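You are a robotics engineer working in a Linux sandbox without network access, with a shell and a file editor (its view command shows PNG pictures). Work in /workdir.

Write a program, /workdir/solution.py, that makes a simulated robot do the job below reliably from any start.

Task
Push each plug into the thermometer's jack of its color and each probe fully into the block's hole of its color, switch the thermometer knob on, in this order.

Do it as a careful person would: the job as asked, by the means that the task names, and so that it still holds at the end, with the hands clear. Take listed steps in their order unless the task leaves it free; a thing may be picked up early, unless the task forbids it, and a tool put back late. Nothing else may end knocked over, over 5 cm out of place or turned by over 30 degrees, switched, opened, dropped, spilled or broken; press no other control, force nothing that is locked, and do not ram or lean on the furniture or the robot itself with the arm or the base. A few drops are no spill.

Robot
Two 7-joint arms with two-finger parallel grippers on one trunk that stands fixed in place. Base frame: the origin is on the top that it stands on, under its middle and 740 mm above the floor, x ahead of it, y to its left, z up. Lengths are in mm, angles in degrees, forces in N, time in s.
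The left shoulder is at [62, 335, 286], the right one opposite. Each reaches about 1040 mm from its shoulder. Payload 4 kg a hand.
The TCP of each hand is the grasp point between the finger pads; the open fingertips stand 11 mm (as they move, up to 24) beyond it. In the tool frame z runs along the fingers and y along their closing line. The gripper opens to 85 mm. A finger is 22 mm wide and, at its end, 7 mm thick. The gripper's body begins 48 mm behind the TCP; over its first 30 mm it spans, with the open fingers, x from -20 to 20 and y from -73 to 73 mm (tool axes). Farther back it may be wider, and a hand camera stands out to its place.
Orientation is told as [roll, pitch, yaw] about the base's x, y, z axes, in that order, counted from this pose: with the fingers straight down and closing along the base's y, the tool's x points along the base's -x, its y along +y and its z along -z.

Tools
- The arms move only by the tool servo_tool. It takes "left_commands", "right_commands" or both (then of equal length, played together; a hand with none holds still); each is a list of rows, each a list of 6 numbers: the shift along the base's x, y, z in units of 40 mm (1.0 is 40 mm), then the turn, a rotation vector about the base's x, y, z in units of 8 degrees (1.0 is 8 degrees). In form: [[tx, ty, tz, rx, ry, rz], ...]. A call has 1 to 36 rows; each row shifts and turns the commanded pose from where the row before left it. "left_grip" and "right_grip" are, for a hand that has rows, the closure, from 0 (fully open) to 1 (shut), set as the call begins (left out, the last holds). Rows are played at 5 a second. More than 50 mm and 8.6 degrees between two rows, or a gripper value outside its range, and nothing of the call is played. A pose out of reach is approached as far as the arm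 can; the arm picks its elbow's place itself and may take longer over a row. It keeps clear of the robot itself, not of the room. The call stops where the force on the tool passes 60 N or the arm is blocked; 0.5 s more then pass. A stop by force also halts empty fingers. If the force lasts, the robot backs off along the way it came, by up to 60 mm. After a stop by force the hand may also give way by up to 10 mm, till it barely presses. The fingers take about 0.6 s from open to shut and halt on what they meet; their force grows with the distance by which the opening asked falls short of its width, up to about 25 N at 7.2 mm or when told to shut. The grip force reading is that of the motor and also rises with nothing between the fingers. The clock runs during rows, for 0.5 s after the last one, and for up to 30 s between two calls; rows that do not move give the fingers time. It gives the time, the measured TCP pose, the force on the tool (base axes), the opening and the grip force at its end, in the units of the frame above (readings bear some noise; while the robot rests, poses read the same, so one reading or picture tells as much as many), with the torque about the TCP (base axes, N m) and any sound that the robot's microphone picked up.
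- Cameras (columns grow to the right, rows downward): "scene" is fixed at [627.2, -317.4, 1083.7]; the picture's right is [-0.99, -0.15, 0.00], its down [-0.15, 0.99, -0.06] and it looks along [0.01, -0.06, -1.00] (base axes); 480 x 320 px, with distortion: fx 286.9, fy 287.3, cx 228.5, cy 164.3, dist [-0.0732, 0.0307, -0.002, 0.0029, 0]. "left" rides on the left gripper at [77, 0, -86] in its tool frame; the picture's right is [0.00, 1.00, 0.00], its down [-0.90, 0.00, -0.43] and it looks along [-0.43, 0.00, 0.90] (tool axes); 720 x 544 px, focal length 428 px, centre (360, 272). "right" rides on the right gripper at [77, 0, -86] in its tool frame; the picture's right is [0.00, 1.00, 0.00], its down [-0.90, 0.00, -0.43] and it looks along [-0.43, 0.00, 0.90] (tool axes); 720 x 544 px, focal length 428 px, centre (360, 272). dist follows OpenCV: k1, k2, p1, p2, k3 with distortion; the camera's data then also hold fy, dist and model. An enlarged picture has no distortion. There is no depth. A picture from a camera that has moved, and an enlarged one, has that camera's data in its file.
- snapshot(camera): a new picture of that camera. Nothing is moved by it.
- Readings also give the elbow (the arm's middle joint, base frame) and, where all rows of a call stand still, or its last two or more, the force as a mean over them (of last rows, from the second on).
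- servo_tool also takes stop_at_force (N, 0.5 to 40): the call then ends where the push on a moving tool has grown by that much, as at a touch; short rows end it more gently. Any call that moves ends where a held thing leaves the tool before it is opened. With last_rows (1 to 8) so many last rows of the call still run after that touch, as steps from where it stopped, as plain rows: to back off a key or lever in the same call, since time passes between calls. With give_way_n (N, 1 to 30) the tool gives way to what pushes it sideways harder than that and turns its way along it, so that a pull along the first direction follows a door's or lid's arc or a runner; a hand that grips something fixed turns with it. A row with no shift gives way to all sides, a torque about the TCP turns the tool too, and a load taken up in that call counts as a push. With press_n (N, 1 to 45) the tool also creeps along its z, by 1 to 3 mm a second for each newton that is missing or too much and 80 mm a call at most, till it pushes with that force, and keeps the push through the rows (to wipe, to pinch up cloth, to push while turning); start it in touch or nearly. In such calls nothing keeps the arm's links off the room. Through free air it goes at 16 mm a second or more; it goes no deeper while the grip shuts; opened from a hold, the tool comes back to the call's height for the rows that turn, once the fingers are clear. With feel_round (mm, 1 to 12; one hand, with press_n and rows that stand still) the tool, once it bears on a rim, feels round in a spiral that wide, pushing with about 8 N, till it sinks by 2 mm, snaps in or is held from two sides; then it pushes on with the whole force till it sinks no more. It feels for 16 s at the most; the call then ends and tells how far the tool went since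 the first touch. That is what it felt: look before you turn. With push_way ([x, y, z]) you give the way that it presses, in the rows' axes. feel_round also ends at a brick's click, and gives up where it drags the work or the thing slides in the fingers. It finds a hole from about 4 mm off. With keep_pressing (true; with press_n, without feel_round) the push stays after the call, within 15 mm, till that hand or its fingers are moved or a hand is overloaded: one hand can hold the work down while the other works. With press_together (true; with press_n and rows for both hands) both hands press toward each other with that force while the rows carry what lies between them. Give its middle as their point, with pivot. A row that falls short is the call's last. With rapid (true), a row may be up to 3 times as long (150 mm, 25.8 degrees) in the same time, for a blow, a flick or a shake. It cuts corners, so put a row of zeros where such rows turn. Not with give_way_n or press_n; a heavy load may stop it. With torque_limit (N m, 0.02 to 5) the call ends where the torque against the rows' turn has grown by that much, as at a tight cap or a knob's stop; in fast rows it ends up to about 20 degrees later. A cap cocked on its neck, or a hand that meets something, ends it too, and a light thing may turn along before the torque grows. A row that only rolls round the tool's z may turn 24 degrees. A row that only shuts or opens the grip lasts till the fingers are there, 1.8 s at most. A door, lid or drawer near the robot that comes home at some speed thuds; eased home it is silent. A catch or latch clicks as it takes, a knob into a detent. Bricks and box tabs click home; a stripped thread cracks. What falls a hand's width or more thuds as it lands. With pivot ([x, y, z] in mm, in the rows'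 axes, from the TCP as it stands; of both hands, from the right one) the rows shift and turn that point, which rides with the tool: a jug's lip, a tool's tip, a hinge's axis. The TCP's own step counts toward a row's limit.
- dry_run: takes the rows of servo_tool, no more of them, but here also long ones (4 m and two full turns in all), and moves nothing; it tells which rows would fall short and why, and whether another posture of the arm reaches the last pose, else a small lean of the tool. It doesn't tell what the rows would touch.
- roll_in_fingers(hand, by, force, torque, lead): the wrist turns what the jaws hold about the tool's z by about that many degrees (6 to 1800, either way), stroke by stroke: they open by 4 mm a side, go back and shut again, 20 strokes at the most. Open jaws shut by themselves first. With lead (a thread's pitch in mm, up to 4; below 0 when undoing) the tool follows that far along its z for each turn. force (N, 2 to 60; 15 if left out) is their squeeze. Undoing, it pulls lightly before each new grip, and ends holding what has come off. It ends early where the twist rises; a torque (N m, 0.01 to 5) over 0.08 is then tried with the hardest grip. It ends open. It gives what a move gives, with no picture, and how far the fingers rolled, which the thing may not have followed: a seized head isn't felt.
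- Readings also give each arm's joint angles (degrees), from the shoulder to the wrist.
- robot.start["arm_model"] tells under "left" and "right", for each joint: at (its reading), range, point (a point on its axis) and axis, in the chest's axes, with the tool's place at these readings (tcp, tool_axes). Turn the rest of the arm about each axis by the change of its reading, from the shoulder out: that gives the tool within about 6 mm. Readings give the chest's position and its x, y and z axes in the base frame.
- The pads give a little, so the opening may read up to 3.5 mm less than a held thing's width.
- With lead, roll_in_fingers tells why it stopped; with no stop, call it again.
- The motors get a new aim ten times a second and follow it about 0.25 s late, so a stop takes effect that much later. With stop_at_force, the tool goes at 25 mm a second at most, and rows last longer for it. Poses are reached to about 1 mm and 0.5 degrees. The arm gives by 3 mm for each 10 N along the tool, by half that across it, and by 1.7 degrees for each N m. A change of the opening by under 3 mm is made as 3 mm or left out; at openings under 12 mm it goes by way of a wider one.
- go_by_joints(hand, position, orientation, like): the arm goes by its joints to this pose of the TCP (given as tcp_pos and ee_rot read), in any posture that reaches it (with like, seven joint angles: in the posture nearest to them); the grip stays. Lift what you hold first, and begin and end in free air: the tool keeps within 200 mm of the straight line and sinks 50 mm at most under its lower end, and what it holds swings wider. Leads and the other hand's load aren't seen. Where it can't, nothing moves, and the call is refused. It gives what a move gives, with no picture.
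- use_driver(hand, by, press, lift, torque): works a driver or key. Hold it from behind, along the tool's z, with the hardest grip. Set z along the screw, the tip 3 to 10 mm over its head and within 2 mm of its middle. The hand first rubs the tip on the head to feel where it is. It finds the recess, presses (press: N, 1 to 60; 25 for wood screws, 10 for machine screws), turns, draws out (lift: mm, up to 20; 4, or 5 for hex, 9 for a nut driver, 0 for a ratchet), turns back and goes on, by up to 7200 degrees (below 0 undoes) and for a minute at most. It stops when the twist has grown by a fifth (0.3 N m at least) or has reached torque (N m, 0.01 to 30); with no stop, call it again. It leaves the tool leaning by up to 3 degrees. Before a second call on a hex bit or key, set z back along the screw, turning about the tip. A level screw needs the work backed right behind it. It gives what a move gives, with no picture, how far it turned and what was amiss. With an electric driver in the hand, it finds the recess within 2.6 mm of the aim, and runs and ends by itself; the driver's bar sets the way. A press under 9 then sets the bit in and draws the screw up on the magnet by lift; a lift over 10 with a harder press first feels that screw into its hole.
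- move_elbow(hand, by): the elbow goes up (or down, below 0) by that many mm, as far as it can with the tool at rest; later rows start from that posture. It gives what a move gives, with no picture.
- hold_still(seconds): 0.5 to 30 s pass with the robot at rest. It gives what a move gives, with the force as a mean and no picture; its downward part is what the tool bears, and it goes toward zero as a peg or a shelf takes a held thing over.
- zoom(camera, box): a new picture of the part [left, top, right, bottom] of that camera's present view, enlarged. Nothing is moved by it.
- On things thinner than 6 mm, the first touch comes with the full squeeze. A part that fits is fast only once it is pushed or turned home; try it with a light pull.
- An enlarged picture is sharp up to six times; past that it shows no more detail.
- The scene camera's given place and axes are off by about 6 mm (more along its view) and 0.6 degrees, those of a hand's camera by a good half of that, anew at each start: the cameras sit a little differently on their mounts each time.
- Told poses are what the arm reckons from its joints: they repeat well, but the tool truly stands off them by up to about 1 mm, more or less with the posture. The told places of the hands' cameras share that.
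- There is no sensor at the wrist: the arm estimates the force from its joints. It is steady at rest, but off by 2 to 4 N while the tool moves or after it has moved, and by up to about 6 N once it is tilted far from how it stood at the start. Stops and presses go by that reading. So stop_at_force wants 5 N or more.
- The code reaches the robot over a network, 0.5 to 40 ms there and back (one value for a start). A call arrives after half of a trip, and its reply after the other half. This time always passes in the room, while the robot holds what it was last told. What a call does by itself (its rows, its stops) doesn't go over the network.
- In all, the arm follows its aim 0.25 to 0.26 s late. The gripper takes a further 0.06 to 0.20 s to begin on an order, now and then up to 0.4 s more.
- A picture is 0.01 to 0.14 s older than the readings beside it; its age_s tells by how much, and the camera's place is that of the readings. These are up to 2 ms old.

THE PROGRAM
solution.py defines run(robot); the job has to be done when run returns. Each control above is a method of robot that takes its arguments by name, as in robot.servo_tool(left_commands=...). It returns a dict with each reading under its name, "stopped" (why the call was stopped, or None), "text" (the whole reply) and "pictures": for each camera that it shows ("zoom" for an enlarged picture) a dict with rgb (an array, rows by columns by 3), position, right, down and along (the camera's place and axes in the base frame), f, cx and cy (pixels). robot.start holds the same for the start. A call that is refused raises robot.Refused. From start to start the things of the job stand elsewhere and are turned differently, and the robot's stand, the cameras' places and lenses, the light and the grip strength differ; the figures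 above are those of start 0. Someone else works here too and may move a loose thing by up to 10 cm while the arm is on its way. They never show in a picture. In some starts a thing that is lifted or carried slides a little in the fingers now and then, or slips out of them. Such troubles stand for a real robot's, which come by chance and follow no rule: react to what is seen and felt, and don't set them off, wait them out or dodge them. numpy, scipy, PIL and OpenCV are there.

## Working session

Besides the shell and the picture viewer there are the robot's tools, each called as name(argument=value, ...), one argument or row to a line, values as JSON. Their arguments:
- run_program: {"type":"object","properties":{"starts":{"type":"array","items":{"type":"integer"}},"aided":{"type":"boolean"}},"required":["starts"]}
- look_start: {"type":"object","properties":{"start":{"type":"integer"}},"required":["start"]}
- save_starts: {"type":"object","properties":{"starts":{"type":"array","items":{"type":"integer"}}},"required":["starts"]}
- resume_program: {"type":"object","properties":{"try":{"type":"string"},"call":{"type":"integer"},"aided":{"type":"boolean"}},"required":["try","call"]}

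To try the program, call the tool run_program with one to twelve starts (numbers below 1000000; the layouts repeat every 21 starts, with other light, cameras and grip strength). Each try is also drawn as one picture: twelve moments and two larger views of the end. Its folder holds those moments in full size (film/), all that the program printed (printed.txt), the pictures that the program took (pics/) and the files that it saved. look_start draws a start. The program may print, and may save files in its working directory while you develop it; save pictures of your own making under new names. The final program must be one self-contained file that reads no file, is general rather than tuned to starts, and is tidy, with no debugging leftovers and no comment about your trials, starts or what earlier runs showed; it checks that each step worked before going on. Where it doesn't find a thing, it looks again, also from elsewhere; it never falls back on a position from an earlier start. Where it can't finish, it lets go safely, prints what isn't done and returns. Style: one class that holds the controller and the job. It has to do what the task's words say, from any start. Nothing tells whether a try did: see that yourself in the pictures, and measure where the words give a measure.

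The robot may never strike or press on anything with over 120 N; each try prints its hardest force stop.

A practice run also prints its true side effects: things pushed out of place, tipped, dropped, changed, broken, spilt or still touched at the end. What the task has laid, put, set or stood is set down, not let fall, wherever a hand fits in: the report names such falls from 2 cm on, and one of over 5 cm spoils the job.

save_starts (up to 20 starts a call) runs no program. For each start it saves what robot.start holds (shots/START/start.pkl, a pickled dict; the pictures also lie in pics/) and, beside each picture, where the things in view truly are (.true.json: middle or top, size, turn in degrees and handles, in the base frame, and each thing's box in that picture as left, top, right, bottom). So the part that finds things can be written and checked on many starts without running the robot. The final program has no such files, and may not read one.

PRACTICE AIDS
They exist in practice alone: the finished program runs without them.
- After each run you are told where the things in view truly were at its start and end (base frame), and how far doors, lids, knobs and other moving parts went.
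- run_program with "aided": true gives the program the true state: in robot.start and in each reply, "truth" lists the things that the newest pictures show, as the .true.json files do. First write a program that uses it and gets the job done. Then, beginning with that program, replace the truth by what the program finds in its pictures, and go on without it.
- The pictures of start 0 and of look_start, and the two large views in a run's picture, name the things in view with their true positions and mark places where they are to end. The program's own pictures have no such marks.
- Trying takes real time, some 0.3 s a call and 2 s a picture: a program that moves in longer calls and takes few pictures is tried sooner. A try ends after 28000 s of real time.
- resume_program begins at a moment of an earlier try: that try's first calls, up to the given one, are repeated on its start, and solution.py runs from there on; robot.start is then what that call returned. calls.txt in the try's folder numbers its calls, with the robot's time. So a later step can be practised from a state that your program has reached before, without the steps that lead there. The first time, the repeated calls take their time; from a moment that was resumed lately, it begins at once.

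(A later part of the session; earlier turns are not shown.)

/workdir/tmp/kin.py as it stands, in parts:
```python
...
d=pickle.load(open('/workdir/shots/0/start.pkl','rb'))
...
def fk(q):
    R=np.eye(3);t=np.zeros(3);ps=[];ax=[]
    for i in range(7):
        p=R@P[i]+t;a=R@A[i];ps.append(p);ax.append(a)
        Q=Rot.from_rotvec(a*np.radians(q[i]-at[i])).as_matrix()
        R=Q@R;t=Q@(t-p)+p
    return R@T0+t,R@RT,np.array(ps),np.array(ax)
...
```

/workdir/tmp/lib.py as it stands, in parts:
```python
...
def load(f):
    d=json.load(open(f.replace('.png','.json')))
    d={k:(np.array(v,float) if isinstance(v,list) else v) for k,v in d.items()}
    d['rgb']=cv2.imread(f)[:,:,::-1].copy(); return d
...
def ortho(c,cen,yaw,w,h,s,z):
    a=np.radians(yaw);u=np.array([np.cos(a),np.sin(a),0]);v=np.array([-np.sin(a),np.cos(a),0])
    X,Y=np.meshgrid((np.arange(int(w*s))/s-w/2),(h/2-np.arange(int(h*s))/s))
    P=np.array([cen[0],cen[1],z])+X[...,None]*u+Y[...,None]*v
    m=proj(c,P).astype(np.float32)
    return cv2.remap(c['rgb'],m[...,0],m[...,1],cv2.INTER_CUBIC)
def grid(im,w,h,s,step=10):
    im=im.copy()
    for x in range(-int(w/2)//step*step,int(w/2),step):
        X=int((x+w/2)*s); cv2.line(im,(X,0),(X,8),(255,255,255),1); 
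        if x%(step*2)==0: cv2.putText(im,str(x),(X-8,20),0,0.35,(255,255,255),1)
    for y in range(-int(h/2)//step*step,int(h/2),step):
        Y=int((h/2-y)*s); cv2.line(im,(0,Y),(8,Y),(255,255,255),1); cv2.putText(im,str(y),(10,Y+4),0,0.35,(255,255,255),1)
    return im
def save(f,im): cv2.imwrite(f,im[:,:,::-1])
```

View /workdir/tmp/a.png

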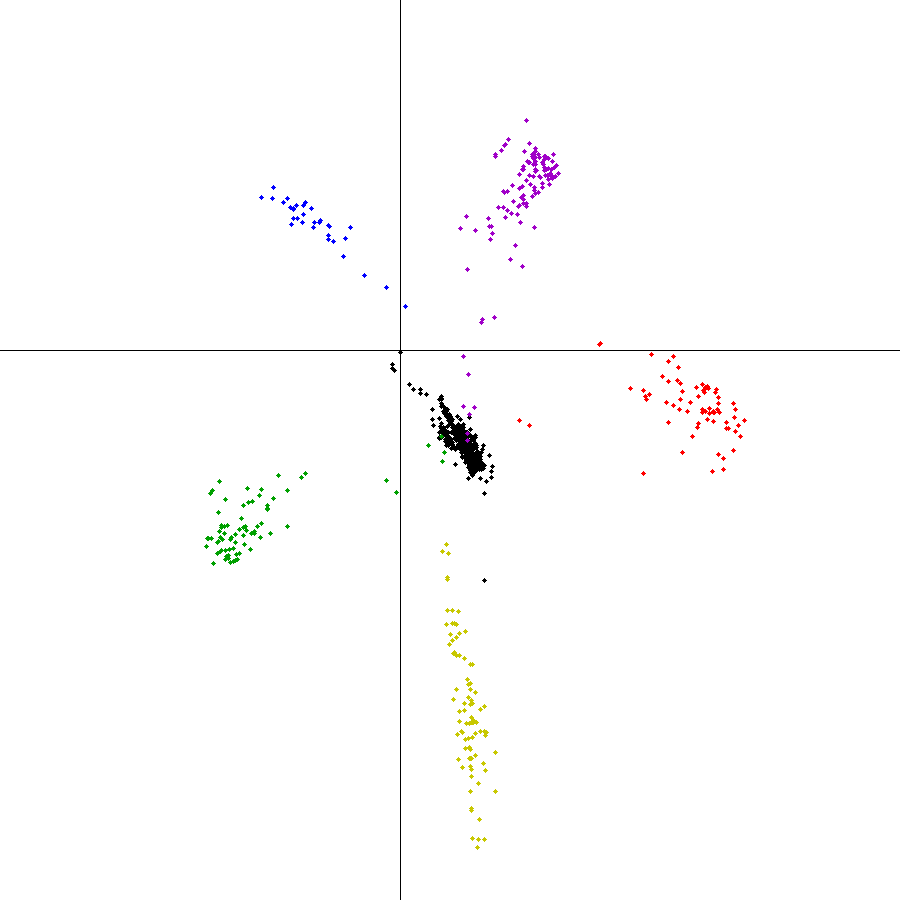

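```bash
cd /workdir; cat > tmp/col2.py <<'E'
import sys; sys.path.insert(0,'tmp')
from lib import *
import pickle,glob
np.set_printoptions(precision=2,suppress=True,linewidth=200)
def chroma(rgb):
    L=np.log(cv2.GaussianBlur(rgb.astype(np.float32),(0,0),0.7)+6); return np.stack([L[...,0]-L[...,1],L[...,2]-L[...,1]],-1)
H=np.zeros((800,800))
fs=sorted(glob.glob('runs/007_*/pics/0[01][1-9]_right.png'))+sorted(glob.glob('runs/006*/pics/0*right.png'))
for f in fs:
    c=chroma(cv2.imread(f)[:,:,::-1]).reshape(-1,2)
    h,_,_=np.histogram2d(-c[:,1],c[:,0],bins=800,range=[[-1,2.2],[-1.4,1.8]]);H+=h
im=cv2.applyColorMap((np.log1p(H)/np.log1p(H.max())*255).astype(np.uint8),cv2.COLORMAP_JET)
for v in np.arange(-1,2.1,.5):
    cv2.putText(im,f'{v}',(int((v+1.4)*250),12),0,.4,(255,255,255));cv2.line(im,(int((v+1.4)*250),0),(int((v+1.4)*250),800),(128,128,128))
    cv2.putText(im,f'{-v}',(0,int((v+1)*250)),0,.4,(255,255,255));cv2.line(im,(0,int((v+1)*250)),(800,int((v+1)*250)),(128,128,128))
cv2.imwrite('tmp/a.png',im)
E
python3 tmp/col2.py
```

```text
(no output)
```

View /workdir/tmp/a.png

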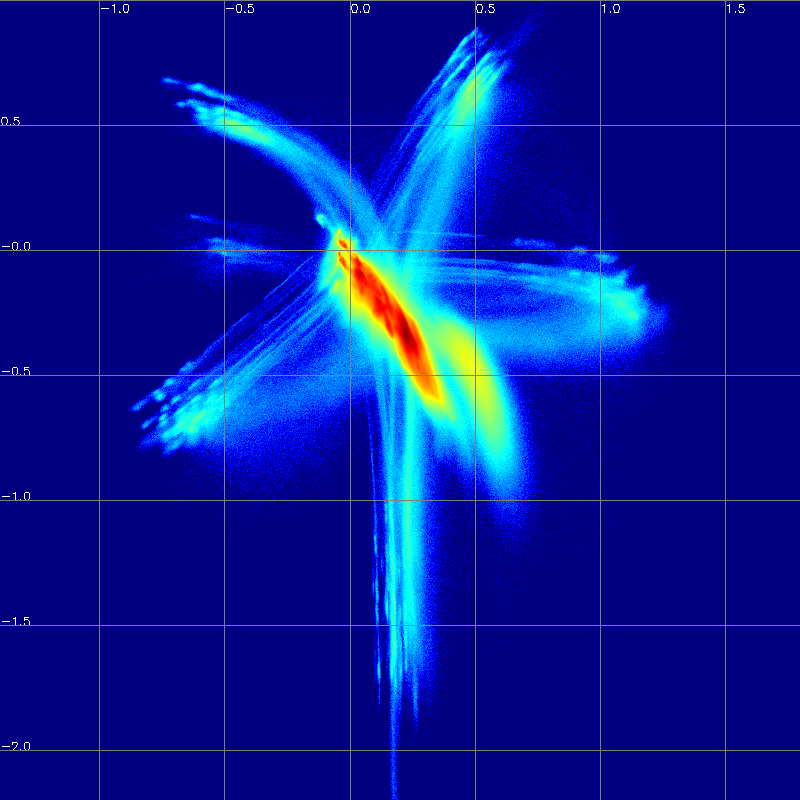

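```bash
cd /workdir; python3 - <<'E'
import sys; sys.path.insert(0,'tmp')
from kin import *
np.set_printoptions(precision=2)
x,R,ps,ax=fk(np.zeros(7)); print(x,R,ps,ax,sep='\n')
m=d['arm_model']['left']
import kin
kin.P=np.array(m['point'])+chest; kin.A=np.array(m['axis']); kin.at=np.array(m['at']); kin.T0=np.array(m['tcp'])+chest; kin.RT=np.array(m['tool_axes']).T
x,R,ps,ax=fk(np.zeros(7)); print(x,R,ps,ax,sep='\n')
E
python3 - <<'E'
import sys; sys.path.insert(0,'/workdir/tmp')
from lib import *
import pickle
V=pickle.load(open('/workdir/runs/007_start10/views.pkl','rb'))
a=ortho(V[1][0],(652,-444),-45,70,70,8,54); b=ortho(V[3][0],(652,-444),-45,70,70,8,54); c=ortho(V[5][0],(652,-444),-45,70,70,8,54)
save('/workdir/tmp/a.png',np.hstack([grid(np.clip(i*1.6,0,255).astype(np.uint8),70,70,8,5) for i in(a,b,c)]))
E
```

```text
[  59.92 -328.5  1330.46]
[[-1. -0. -0.]
 [ 0. -1. -0.]
 [-0. -0.  1.]]
[[  60.1  -329.9   157.5 ]
 [  60.13 -335.25  285.8 ]
 [  60.04 -341.63  496.22]
 [  60.05 -335.22  706.6 ]
 [  60.02 -328.88  915.08]
 [  60.   -328.72 1020.96]
 [  59.95 -328.5  1188.46]]
[[ 0.  0.  1.]
 [ 0.  1.  0.]
 [ 0.  0. -1.]
 [ 0.  1.  0.]
 [ 0.  0. -1.]
 [ 0.  1.  0.]
 [ 0.  0. -1.]]
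[  60.    328.78 1330.45]
[[-1. -0.  0.]
 [ 0. -1. -0.]
 [ 0. -0.  1.]]
[[  60.1   330.1   157.5 ]
 [  60.14  335.49  285.8 ]
 [  60.03  341.84  496.19]
 [  60.06  335.51  706.63]
 [  60.14  329.13  915.02]
 [  60.09  328.94 1020.95]
 [  60.03  328.78 1188.45]]
[[ 0.  0. -1.]
 [ 0.  1.  0.]
 [-0.  0.  1.]
 [ 0.  1.  0.]
 [ 0.  0.  1.]
 [ 0.  1.  0.]
 [ 0. -0.  1.]]
```

View /workdir/tmp/a.png

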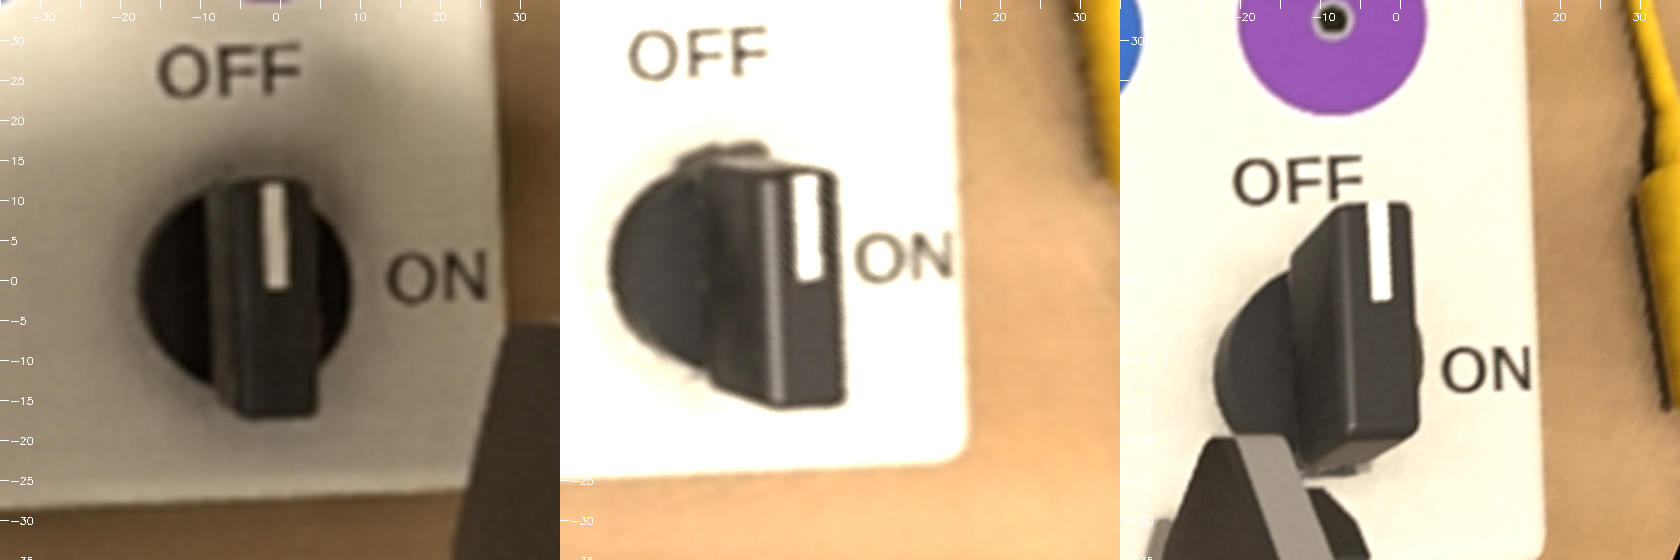

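```bash
cd /workdir; ls; ls tmp runs; cat tmp/base.py; cat tmp/e1.py; cat tmp/e2.py
```

```text
pics
runs
shots
solution.py
start0
tmp
runs:
003_start0
004_start0
005_start12
006_start21
007_start0
007_start10
007_start14
007_start16
007_start17
007_start19
007_start22
007_start26
007_start3
007_start4
007_start5
007_start9

tmp:
a.png
b.png
base.py
col.py
col2.py
e1.py
e2.py
kin.py
lib.py
mont.py
import numpy as np, os, sys, time, pickle
from scipy.spatial.transform import Rotation as Rot
np.set_printoptions(precision=1,suppress=True,linewidth=200)
R0=np.diag([-1.,1,-1])
def rot_of(e): return Rot.from_euler('xyz',e,degrees=True).as_matrix()@R0
U=np.array([1,-1,0])/2**.5;V=np.array([1,1,0])/2**.5;Z=np.array([0,0,1.])
def hd(h): return np.array([np.cos(np.radians(h)),np.sin(np.radians(h)),0])
def frame(e,n,a):
    a=np.radians(a);z=-n*np.cos(a)-e*np.sin(a);x=e*np.cos(a)-n*np.sin(a)
    return np.stack([x,np.cross(z,x),z],1)
def uv(u,v,z): return U*u+V*v+Z*z
class H:
    def __init__(s,robot):
        s.robot=robot; s.take(robot.start,True); s.sc=None
    def take(s,r,sync=False):
        s.r=r; s.pm=np.array(r['right_tcp_pos']); s.Rm=rot_of(r['right_ee_rot'])
        if sync or r['stopped']: s.p,s.R=s.pm,s.Rm
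    def move(s,p,R=None,step=30,z=0,grip=None,about=np.zeros(3),turn=7,**kw):
        R=s.R if R is None else R; p=np.array(p,float)
        a=s.p+s.R@about; w=Rot.from_matrix(R@s.R.T).as_rotvec(degrees=True)
        n=int(max(1,np.ceil(max(np.linalg.norm(p-a),np.linalg.norm(p-R@about-s.p))/step),np.ceil(np.linalg.norm(w)/turn)))
        rows=[];q=s.p
        for i in range(1,n+1):
            Ri=Rot.from_rotvec(w*i/n,degrees=True).as_matrix()@s.R; qi=a+(p-a)*i/n-Ri@about
            rows.append(list((qi-q)/40)+list(w/n/8));q=qi
        rows+=[[0]*6]*z
        if grip is not None: kw['right_grip']=grip
        s.p,s.R=q,R
        for i in range(0,len(rows),36):
            t=time.time()
            r=s.robot.servo_tool(right_commands=rows[i:i+36],**kw); s.take(r)
            if r['stopped']: break
        print('move',n,'%.1fs'%(time.time()-t),r['stopped'],'at',s.pm+s.Rm@about,'err',s.pm-q,Rot.from_matrix(s.Rm@R.T).as_rotvec(degrees=True),'q',np.round(r['right_joint angles']),'F',r['right_force'],'w',r['right_grip_width'],r['right_gripper_force'],[l for l in r['text'].split('\n') if 'sound' in l or 'heard' in l])
        return r
    def truth(s,name):
        r=s.robot.snapshot(camera='scene')
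        for t in r['truth']:
            if t['name']==name: return t
    def scene(s,P,half=70):
        c=s.robot.start['pictures']['scene'] if s.sc is None else s.sc
        q=np.array(P)-c['position']; x,y=c['cx']+c['f']*(q@c['right'])/(q@c['along']),c['cy']+c['f']*(q@c['down'])/(q@c['along'])
        x=min(max(x,half*1.33),480-half*1.33);y=min(max(y,half),320-half)
        return s.robot.zoom(camera='scene',box=[x-half*1.33,y-half,x+half*1.33,y+half])
def run(robot):
    h=H(robot)
    T={t['name']:t for t in robot.start['truth']}
    t=T['purple plug']; e=hd(t['yaw']+90); c=np.array(t['centre'])+2*e   # body centre
    a=33; G=np.array([5.5,0,20.3])
    for y in(90,180): h.move([480,-400,250],rot_of([0,0,y]),grip=0.68)
    R=frame(e,Z,a)
    h.move(c+5*e+60*Z,R,about=G)
    robot.snapshot(camera='right')
    h.move(c+5*e+8*Z,R,about=G)
    h.move(c+5*e-5*Z,R,about=G,step=2,stop_at_force=6)
    h.move(h.p+0.7*Z)
    robot.snapshot(camera='right')
    h.move(h.p,grip=1,z=4)
    robot.snapshot(camera='right')
    h.move(h.p+80*Z)
    h.scene(c+40*Z)
    J=np.array([707.3,-406.3,34])
    R=frame(Z,-V,a)
    h.move(uv(620,130,130),frame((Z+e)/np.linalg.norm(Z+e),(Z-e)/np.linalg.norm(Z-e),a),about=G)
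    h.move(J+60*Z-30*V,R,about=G)
    robot.snapshot(camera='right')
    h.scene(J)
    h.move(J+38*Z,R,about=G,z=2)
    robot.snapshot(camera='right')
    r=h.move(J+15*Z,R,about=G,step=2,stop_at_force=6)
    h.scene(J,40)
    r=h.move(h.p,z=3,press_n=20,feel_round=4,push_way=[0,0,-1]); print(r['text']); h.take(r,True)
    robot.snapshot(camera='right')
    h.scene(J,40)
    h.move(h.p,grip=0.7,z=3)
    h.move(h.p-50*h.R[:,2])
    robot.snapshot(camera='right')
    h.move(h.p+[0,-100,100])
    h.scene(J)
CAM=np.array([77,0,-86.])
def run(robot):
    h=H(robot)
    r=robot.start
    # left arm: swing away from wall
    print(r['left_joint angles'],r['left_tcp_pos'],r['left_elbow'])
    try:
        r=robot.go_by_joints(hand='left',position=[230,0,400],orientation=[0,0,-30],like=[60,5,0,95,0,80,120])
        print(r['stopped'],r['left_joint angles'],r['left_tcp_pos'],r['left_elbow'])
    except robot.Refused as e: print('refused',e)
    h.move([480,-440,300],rot_of([0,0,70]))
    h.move([480,-440,300],rot_of([0,0,150]))
    out=[]
    def look(target,az,el,dist,up=10):
        # camera at dist from target, from azimuth az (table frame), tilted el from vertical
        n=hd(az-45); back=Z*np.cos(np.radians(el))+n*np.sin(np.radians(el))
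        R=frame(Z,n,90-(el+25.5-up))
        h.move(target+back*dist,R,about=CAM)
        r=robot.snapshot(camera='right'); out.append((r['pictures']['right'],r['truth'],h.r['right_tcp_pos'],h.r['right_ee_rot']))
    look(uv(560,210,0),-90,10,520)
    look(uv(700,250,50),-90,15,300)
    look(uv(700,250,50),-45,5,300)
    look(uv(700,250,50),-150,25,280)
    look(uv(1000,200,0),-135,20,450)
    look(uv(700,211,34),-90,40,200)
    pickle.dump(out,open('views.pkl','wb'))
```

```bash
cd /workdir; cat tmp/lib.py; cat tmp/kin.py; cat tmp/mont.py; python3 -c "
import pickle
s=pickle.load(open('shots/0/start.pkl','rb'))
print(s.keys())
print(s['arm_model']['right'])
print({k:(v if k!='rgb' else v.shape) for k,v in s['pictures']['scene'].items()})
print({k:(v if k!='rgb' else v.shape) for k,v in s['pictures']['right'].items()})
"
```

```text
import cv2, numpy as np, json
def load(f):
    d=json.load(open(f.replace('.png','.json')))
    d={k:(np.array(v,float) if isinstance(v,list) else v) for k,v in d.items()}
    d['rgb']=cv2.imread(f)[:,:,::-1].copy(); return d
def proj(c,P):
    q=np.asarray(P,float)-c['position']; z=q@c['along']; x=q@c['right']/z; y=q@c['down']/z
    if 'dist' in c:
        k1,k2,p1,p2,k3=c['dist']; r=x*x+y*y; s=1+k1*r+k2*r*r+k3*r**3
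        x,y=x*s+2*p1*x*y+p2*(r+2*x*x), y*s+p1*(r+2*y*y)+2*p2*x*y
    return np.stack([c['f']*x+c['cx'],c.get('fy',c['f'])*y+c['cy']],-1)
def ray(c,p):
    d=c['along']+c['right']*(p[0]-c['cx'])/c['f']+c['down']*(p[1]-c['cy'])/c['f']; return d/np.linalg.norm(d)
def onz(c,p,z):
    d=ray(c,p); return c['position']+d*(z-c['position'][2])/d[2]
def tri(obs):
    A=np.zeros((3,3));b=np.zeros(3)
    for c,p in obs:
        d=ray(c,p);M=np.eye(3)-np.outer(d,d);A+=M;b+=M@c['position']
    return np.linalg.solve(A,b)
def ortho(c,cen,yaw,w,h,s,z):
    a=np.radians(yaw);u=np.array([np.cos(a),np.sin(a),0]);v=np.array([-np.sin(a),np.cos(a),0])
    X,Y=np.meshgrid((np.arange(int(w*s))/s-w/2),(h/2-np.arange(int(h*s))/s))
    P=np.array([cen[0],cen[1],z])+X[...,None]*u+Y[...,None]*v
    m=proj(c,P).astype(np.float32)
    return cv2.remap(c['rgb'],m[...,0],m[...,1],cv2.INTER_CUBIC)
def grid(im,w,h,s,step=10):
    im=im.copy()
    for x in range(-int(w/2)//step*step,int(w/2),step):
        X=int((x+w/2)*s); cv2.line(im,(X,0),(X,8),(255,255,255),1); 
        if x%(step*2)==0: cv2.putText(im,str(x),(X-8,20),0,0.35,(255,255,255),1)
    for y in range(-int(h/2)//step*step,int(h/2),step):
        Y=int((h/2-y)*s); cv2.line(im,(0,Y),(8,Y),(255,255,255),1); cv2.putText(im,str(y),(10,Y+4),0,0.35,(255,255,255),1)
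    return im
def save(f,im): cv2.imwrite(f,im[:,:,::-1])
import numpy as np, pickle
from scipy.spatial.transform import Rotation as Rot
np.set_printoptions(precision=0,suppress=True,linewidth=200)
d=pickle.load(open('/workdir/shots/0/start.pkl','rb'))
m=d['arm_model']['right']; chest=np.array(d['chest position'])
P=np.array(m['point'])+chest; A=np.array(m['axis']); A/=np.linalg.norm(A,axis=1)[:,None]; at=np.array(m['at']); rng=np.array(m['range'])
T0=np.array(m['tcp'])+chest; RT=np.array(m['tool_axes']).T
def fk(q):
    R=np.eye(3);t=np.zeros(3);ps=[];ax=[]
    for i in range(7):
        p=R@P[i]+t;a=R@A[i];ps.append(p);ax.append(a)
        Q=Rot.from_rotvec(a*np.radians(q[i]-at[i])).as_matrix()
        R=Q@R;t=Q@(t-p)+p
    return R@T0+t,R@RT,np.array(ps),np.array(ax)
def ik(p,R,q,it=60):
    q=np.array(q,float)
    for k in range(it):
        x,Rx,ps,ax=fk(q)
        e=np.r_[(p-x)/300,Rot.from_matrix(R@Rx.T).as_rotvec()]
        J=np.vstack([np.cross(ax,x-ps).T/300,ax.T])
        Ji=J.T@np.linalg.inv(J@J.T+1e-4*np.eye(6))
        z=np.zeros(7);z[2]=-np.radians(q[2])*0.3
        dq=Ji@e+(np.eye(7)-Ji@J)@z
        dq*=min(1,0.3/np.abs(dq).max())
        q+=np.degrees(dq); q[3]=max(q[3],2)
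    return q,np.linalg.norm(p-x)
U=np.array([1,-1,0])/2**.5;V=np.array([1,1,0])/2**.5;Z=np.array([0,0,1.])
def hd(h): return U*np.cos(np.radians(h))+V*np.sin(np.radians(h))
def grasp(c,e,n,a,cam):
    a=np.radians(a);z=-n*np.cos(a)-e*np.sin(a);x=(-e*np.cos(a)+n*np.sin(a))*cam
    return c-17*z,np.stack([x,np.cross(z,x),z],1)
q0=[0,35,0,90,0,50,-140]
def show(name,c,e,n,a,cam):
    p,R=grasp(U*c[0]+V*c[1]+Z*c[2],e,n,a,cam);q,err=ik(p,R,q0);q[6]=(q[6]+180)%360-180
    print(name,c,a,'tip' if cam>0 else 'cord',q,round(err))
if __name__=='__main__':
  for cam in(1,-1):
    a=45 if cam>0 else 30
    show('green direct',(460,112,6),hd(90),Z,a,cam)
    show('purple direct',(549,146,6),hd(90),Z,a,cam)
    for h in(-135,-90,-45,0,45,90,135,180): show(f'stage h{h}',(700,60,6),hd(h),Z,a,cam)
    for b in(-45,-90,-135,-180):
        show(f'jack b{b}',(620,211,48),Z,hd(b),a,cam);show(f'jack b{b}',(790,211,48),Z,hd(b),a,cam)
        show(f'hole b{b}',(790,307,100),Z,hd(b),a,cam)
  for c in((903,156,6),(984,137,6),(1084,179,6),(1100,250,6)):
    for h in(90,70,50,30):
        for a in(-20,-40,-55):
            show(f'far h{h}',c,hd(h),Z,a,-1)
import cv2, numpy as np, sys
def mont(files, cols, out, scale=1):
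    ims=[cv2.imread(f) for f in files]
    ims=[cv2.resize(i,None,fx=scale,fy=scale,interpolation=cv2.INTER_AREA if scale<1 else cv2.INTER_CUBIC) for i in ims]
    h=max(i.shape[0] for i in ims); w=max(i.shape[1] for i in ims)
    rows=(len(ims)+cols-1)//cols
    M=np.zeros((rows*h,cols*w,3),np.uint8)
    for k,i in enumerate(ims):
        cv2.putText(i,files[k][-34:],(3,12),0,0.4,(0,255,255),1)
        M[k//cols*h:k//cols*h+i.shape[0],k%cols*w:k%cols*w+i.shape[1]]=i
    cv2.imwrite(out,M)
if __name__=='__main__':
    mont(sys.argv[4:],int(sys.argv[2]),sys.argv[1],float(sys.argv[3]))
dict_keys(['stopped', 'text', 't', 'left_tcp_pos', 'left_ee_rot', 'left_force', 'left_torque', 'left_grip_width', 'left_gripper_force', 'left_joint angles', 'left_elbow', 'right_tcp_pos', 'right_ee_rot', 'right_force', 'right_torque', 'right_grip_width', 'right_gripper_force', 'right_joint angles', 'right_elbow', 'chest position', 'chest axes', 'pictures', 'arm_model'])
{'at': [-7.89, 14.21, 32.43, 82.54, -7.48, 85.38, -139.79], 'range': [[-175.0, 175.0], [-126.0, 126.0], [-175.0, 175.0], [2.0, 145.0], [-175.0, 175.0], [-117.0, 117.0], [-175.0, 175.0]], 'point': [[60.0, -330.0, -128.3], [59.3, -335.3, 0.0], [109.5, -348.7, 204.0], [164.7, -350.9, 407.1], [327.6, -480.0, 389.7], [408.4, -547.9, 381.3], [408.5, -548.1, 213.8]], 'axis': [[0.0, 0.0, 1.0], [0.1373, 0.9905, 0.0], [-0.2431, 0.0337, -0.9694], [0.6309, 0.7647, -0.1316], [-0.7622, 0.6425, 0.0795], [0.6444, 0.7647, -0.0019], [0.0005, 0.0021, 1.0]], 'slides': [False, False, False, False, False, False, False], 'tcp': [408.4, -548.4, 71.8], 'tool_axes': [[-1.0, -0.0016, 0.0005], [-0.0016, 1.0, -0.0021], [-0.0005, -0.0021, -1.0]]}
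{'position': array([ 627.2, -317.4, 1083.7]), 'right': array([-0.989 , -0.1482,  0.    ]), 'down': array([-0.1479,  0.9871, -0.0615]), 'along': array([ 0.0091, -0.0608, -0.9981]), 'f': 286.9, 'cx': 228.5, 'cy': 164.3, 'fy': 287.3, 'dist': array([-0.0732,  0.0307, -0.002 ,  0.0029,  0.    ]), 'model': 'radial', 'age_s': 0.124, 'rgb': (320, 480, 3)}
{'position': array([ 331.7, -548.3,  443.7]), 'right': array([-0.0021,  1.    , -0.0016]), 'down': array([0.9022, 0.0026, 0.4313]), 'along': array([ 4.313e-01, -5.000e-04, -9.022e-01]), 'f': 428.1, 'cx': 360.0, 'cy': 272.0, 'age_s': 0.111, 'rgb': (544, 720, 3)}
```

View /workdir/start0/pics/000_scene.png

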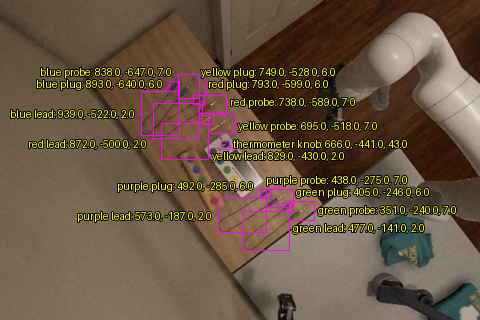

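```bash
cd /workdir; ls runs/007_start0 runs/007_start0/pics runs/006_start21/pics; python3 tmp/mont.py tmp/a.png 3 0.75 runs/007_start0/pics/*.png
```

```text
runs/006_start21/pics:
000_left.json
000_left.png
000_right.json
000_right.png
000_scene.json
000_scene.png
005_right.json
005_right.png
010_right.json
010_right.png
012_right.json
012_right.png
014_zoom.json
014_zoom.png
018_right.json
018_right.png
019_zoom.json
019_zoom.png
021_right.json
021_right.png
024_zoom.json
024_zoom.png
026_right.json
026_right.png
027_zoom.json
027_zoom.png
031_right.json
031_right.png
033_zoom.json
033_zoom.png

runs/007_start0:
calls.txt
film
film.png
pics
printed.txt
solution.py
views.pkl

runs/007_start0/pics:
000_left.json
000_left.png
000_right.json
000_right.png
000_scene.json
000_scene.png
006_right.json
006_right.png
009_right.json
009_right.png
011_right.json
011_right.png
014_right.json
014_right.png
016_right.json
016_right.png
019_right.json
019_right.png
```

View /workdir/tmp/a.png

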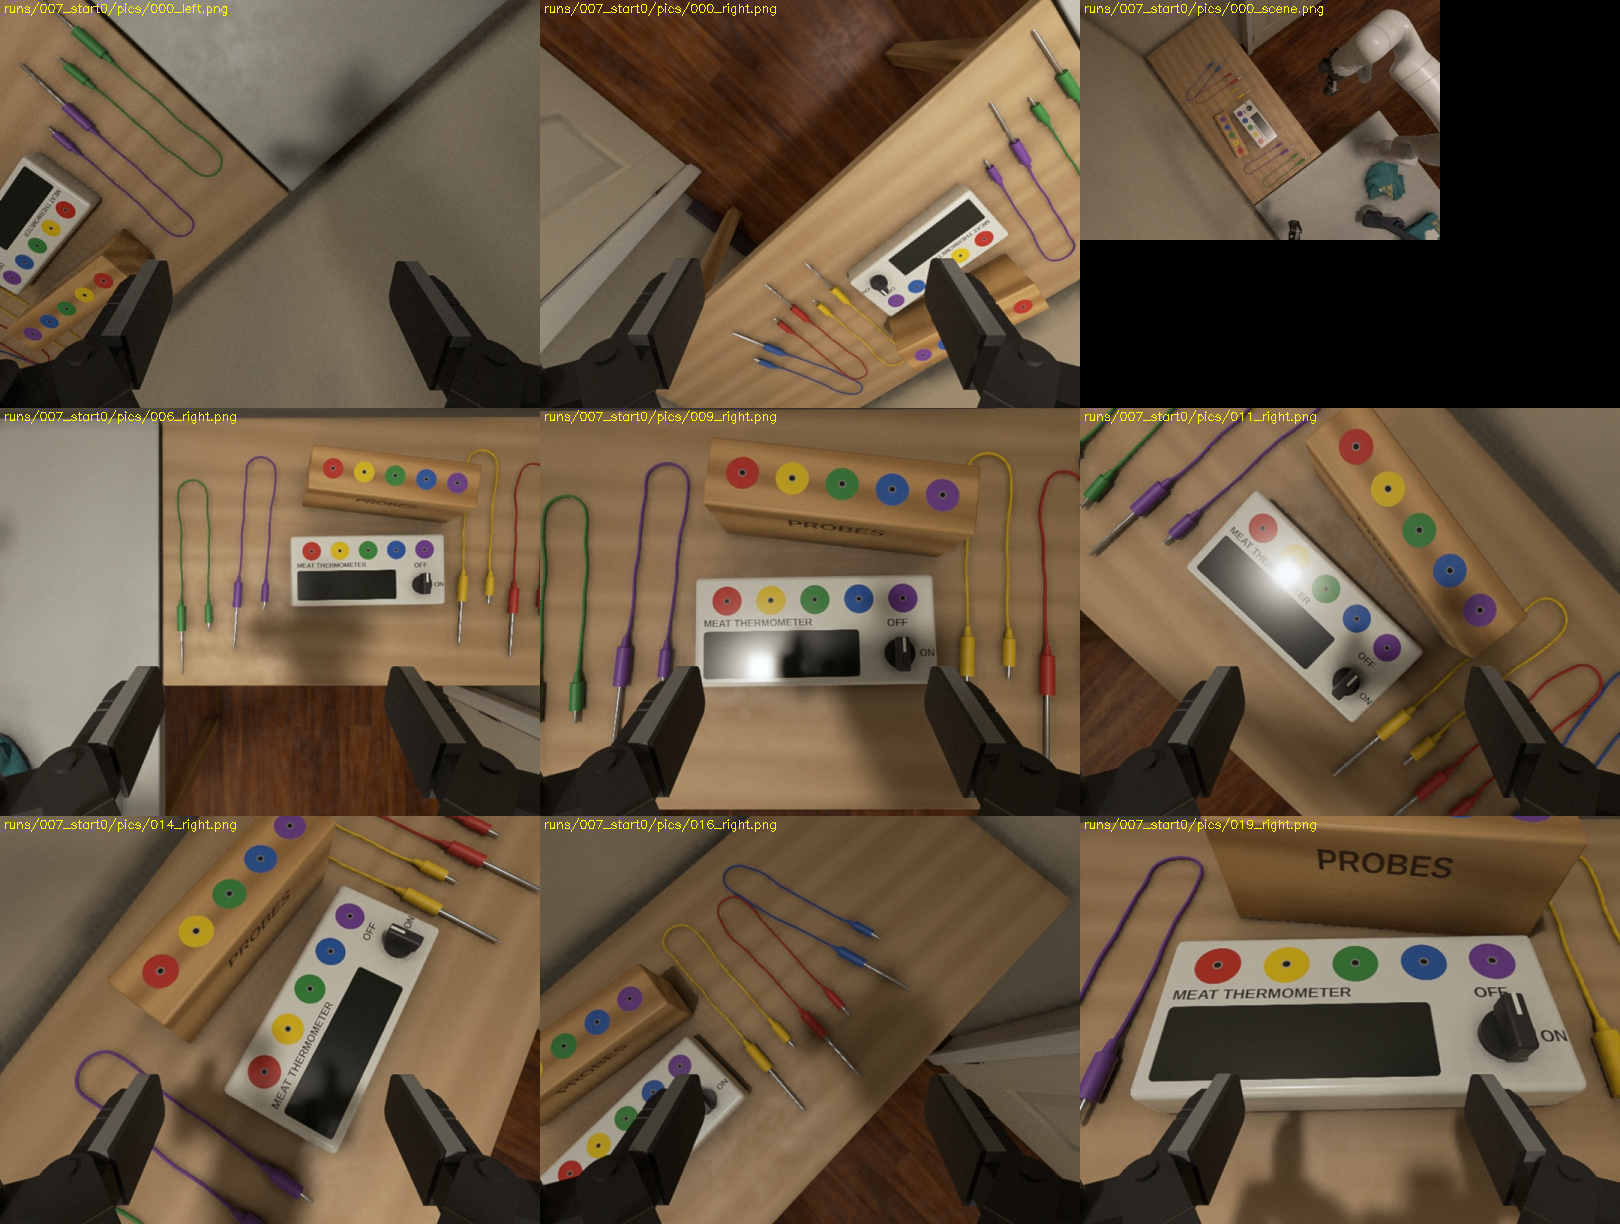

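```bash
cd /workdir; python3 tmp/mont.py tmp/a.png 4 0.6 runs/006_start21/pics/0[0-3][1-9]_*.png runs/006_start21/pics/010_right.png; cat runs/006_start21/printed.txt | cut -c1-400 | head -60
```

```text
move 13 1.1s None at [ 479.9 -399.9  250.3] err [-0.1  0.1  0.3] [-0.2  0.3 -0. ] q [ -3.  19.   8.  94.  -3.  67. -78.] F [1.2, 0.5, -0.1] w 27.5 0.1 []
move 13 1.1s None at [ 480.2 -400.6  250.4] err [ 0.2 -0.6  0.4] [ 0.2  0.1 -0.1] q [-16.  20.  -8.  94.   3.  67.   7.] F [0.0, 0.3, -0.2] w 27.5 0.1 []
move 8 0.9s None at [ 497.7 -280.5   65.7] err [ 0.5 -0.  -0.3] [-0.2  0.2 -0. ] q [ 10.  55. -13.  72.  22.  87.  13.] F [1.1, 0.4, 0.1] w 27.5 0.0 []
move 2 0.3s None at [ 497.8 -280.6   14.3] err [ 0.6 -0.1  0.3] [-0.1  0.2 -0.2] q [ 10.  60. -12.  73.  23.  81.  12.] F [-0.1, -0.6, 1.1] w 27.5 0.0 []
move 7 0.6s stopped in row 7 (right hand): the force on the tool changed by as much as was asked; the commanded pose now lies on the row's line, as far along as the tool got at [ 497.7 -280.2    6.1] err [0.5 0.2 5.1] [-0.1  0.1 -0.2] q [ 10.  60. -12.  73.  23.  80.  12.] F [0.1, -0.3, 1.6] w 27.5 0.0 []
move 1 0.4s None at [ 502.6 -276.    26.1] err [ 0.   0.  -0.7] [0. 0. 0.] q [ 10.  60. -12.  73.  23.  80.  12.] F [0.1, -0.3, 1.1] w 27.5 0.1 []
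move 1 1.0s None at [ 502.8 -275.9   27.4] err [0.2 0.1 0.6] [0. 0. 0.] q [ 10.  60. -12.  73.  23.  80.  12.] F [0.4, 0.3, 0.6] w 12.2 40.0 []
move 3 1.1s None at [ 501.6 -276.5  106.6] err [-1.  -0.5 -0.2] [ 0.1  0.1 -0.1] q [ 10.  53. -13.  72.  21.  88.  14.] F [-0.6, -0.6, 0.4] w 12.2 39.6 []
move 7 1.8s None at [ 530.1 -346.7  130.9] err [-0.2 -0.2  0.9] [-0.1 -0.1  0.2] q [-28.  29. -28. 105.   7.  40.  41.] F [0.5, -0.4, 0.4] w 12.2 39.7 []
move 7 1.8s None at [ 686.  -428.    93.5] err [-0.1 -0.5 -0.5] [-0.1 -0.4  0.1] q [-66.  74. -61.  90.   1.  26.  86.] F [0.1, 1.4, -0.6] w 12.2 39.6 []
move 2 1.2s None at [ 706.4 -406.8   71.9] err [-0.9 -0.5 -0.1] [-0.2 -0.2  0.1] q [-62.  76. -60.  88.   1.  23.  86.] F [0.4, 1.9, -1.1] w 12.2 40.2 []
move 12 1.6s stopped in row 6 (right hand): the force on the tool changed by as much as was asked; the commanded pose now lies on the row's line, as far along as the tool got at [ 706.6 -406.9   67.3] err [-0.7 -0.5 18.3] [-0.2 -0.2 -0. ] q [-62.  77. -60.  88.   2.  23.  86.] F [0.1, 1.3, 0.0] w 12.2 40.0 []
move 1 4.3s stopped in row 4 (right hand): it sank and bears again, or is held from two sides; the commanded pose is now the measured one at [ 690.7 -422.7   58.2] err [ -1.7  -1.7 -15.5] [ 3.8 -3.2  0.2] q [-65.  84. -64.  87.   3.  23.  91.] F [0.1, 2.3, 2.0] w 12.2 39.3 ['heard: snap']
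t: 26.7
left_tcp_pos: [540.9, -52.7, 319.8]
left_ee_rot: [0.0, 0.0, 0.0]
left_force: [0.5, -0.5, -0.2]
left_mean force: [0.67, -0.46, -0.27]
left_torque: [0.01, 0.06, -0.04]
left_grip_width: 85.1
left_gripper_force: 0.1
left_joint angles: [38.1, 46.5, -1.2, 33.7, 0.9, 99.8, 141.3]
left_elbow: [303.1, 146.1, 576.1]
right_tcp_pos: [690.7, -422.7, 58.2]
right_ee_rot: [-0.2, 62.0, -135.0]
right_force: [0.1, 2.3, 2.0]
right_mean force: [-2.14, 1.32, 10.4]
right_torque: [-0.26, 0.24, -0.1]
right_grip_width: 12.2
right_gripper_force: 39.3
right_joint angles: [-64.8, 84.0, -63.5, 87.4, 2.9, 23.2, 91.0]
right_elbow: [230.0, -712.0, 336.1]
right joints allow a turn about the tool's z of: [320.0, -130.0]
the right tool went since the first touch: [-1.4, -1.8, -15.5]
chest position: [-0.0, 0.1, 285.8]
chest axes: [[1.0, 0.0, 0.0], [0.0, 1.0, 0.0], [0.0, 0.0, 1.0]]
heard: snap
stopped in row 4 (right hand): it sank and bears again, or is held from two sides; the commanded pose is now the measured one
move 1 0.9s None at [ 690.7 -422.6   58.1] err [ 0.   0.1 -0.1] [-0.1  0.1  0. ] q [-65.  84. -64.  87.   3.  23.  91.] F [0.2, 2.7, 0.5] w 25.6 0.1 []
move 2 0.5s None at [ 659.5 -454.    81.5] err [-0.1  0.  -0.2] [-0. -0.  0.] q [-70.  81. -64.  90.   3.  27.  91.] F [1.2, 3.6, 0.8] w 25.6 0.0 []
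move 5 0.6s None at [ 659.6 -554.6  181.4] err [-0.  -0.6 -0.3] [-0.1  0.1  0.1] q [-74.  74. -67.  74.   0.  49.  87.] F [1.8, 2.1, -0.2] w 25.6 0.1 []
```

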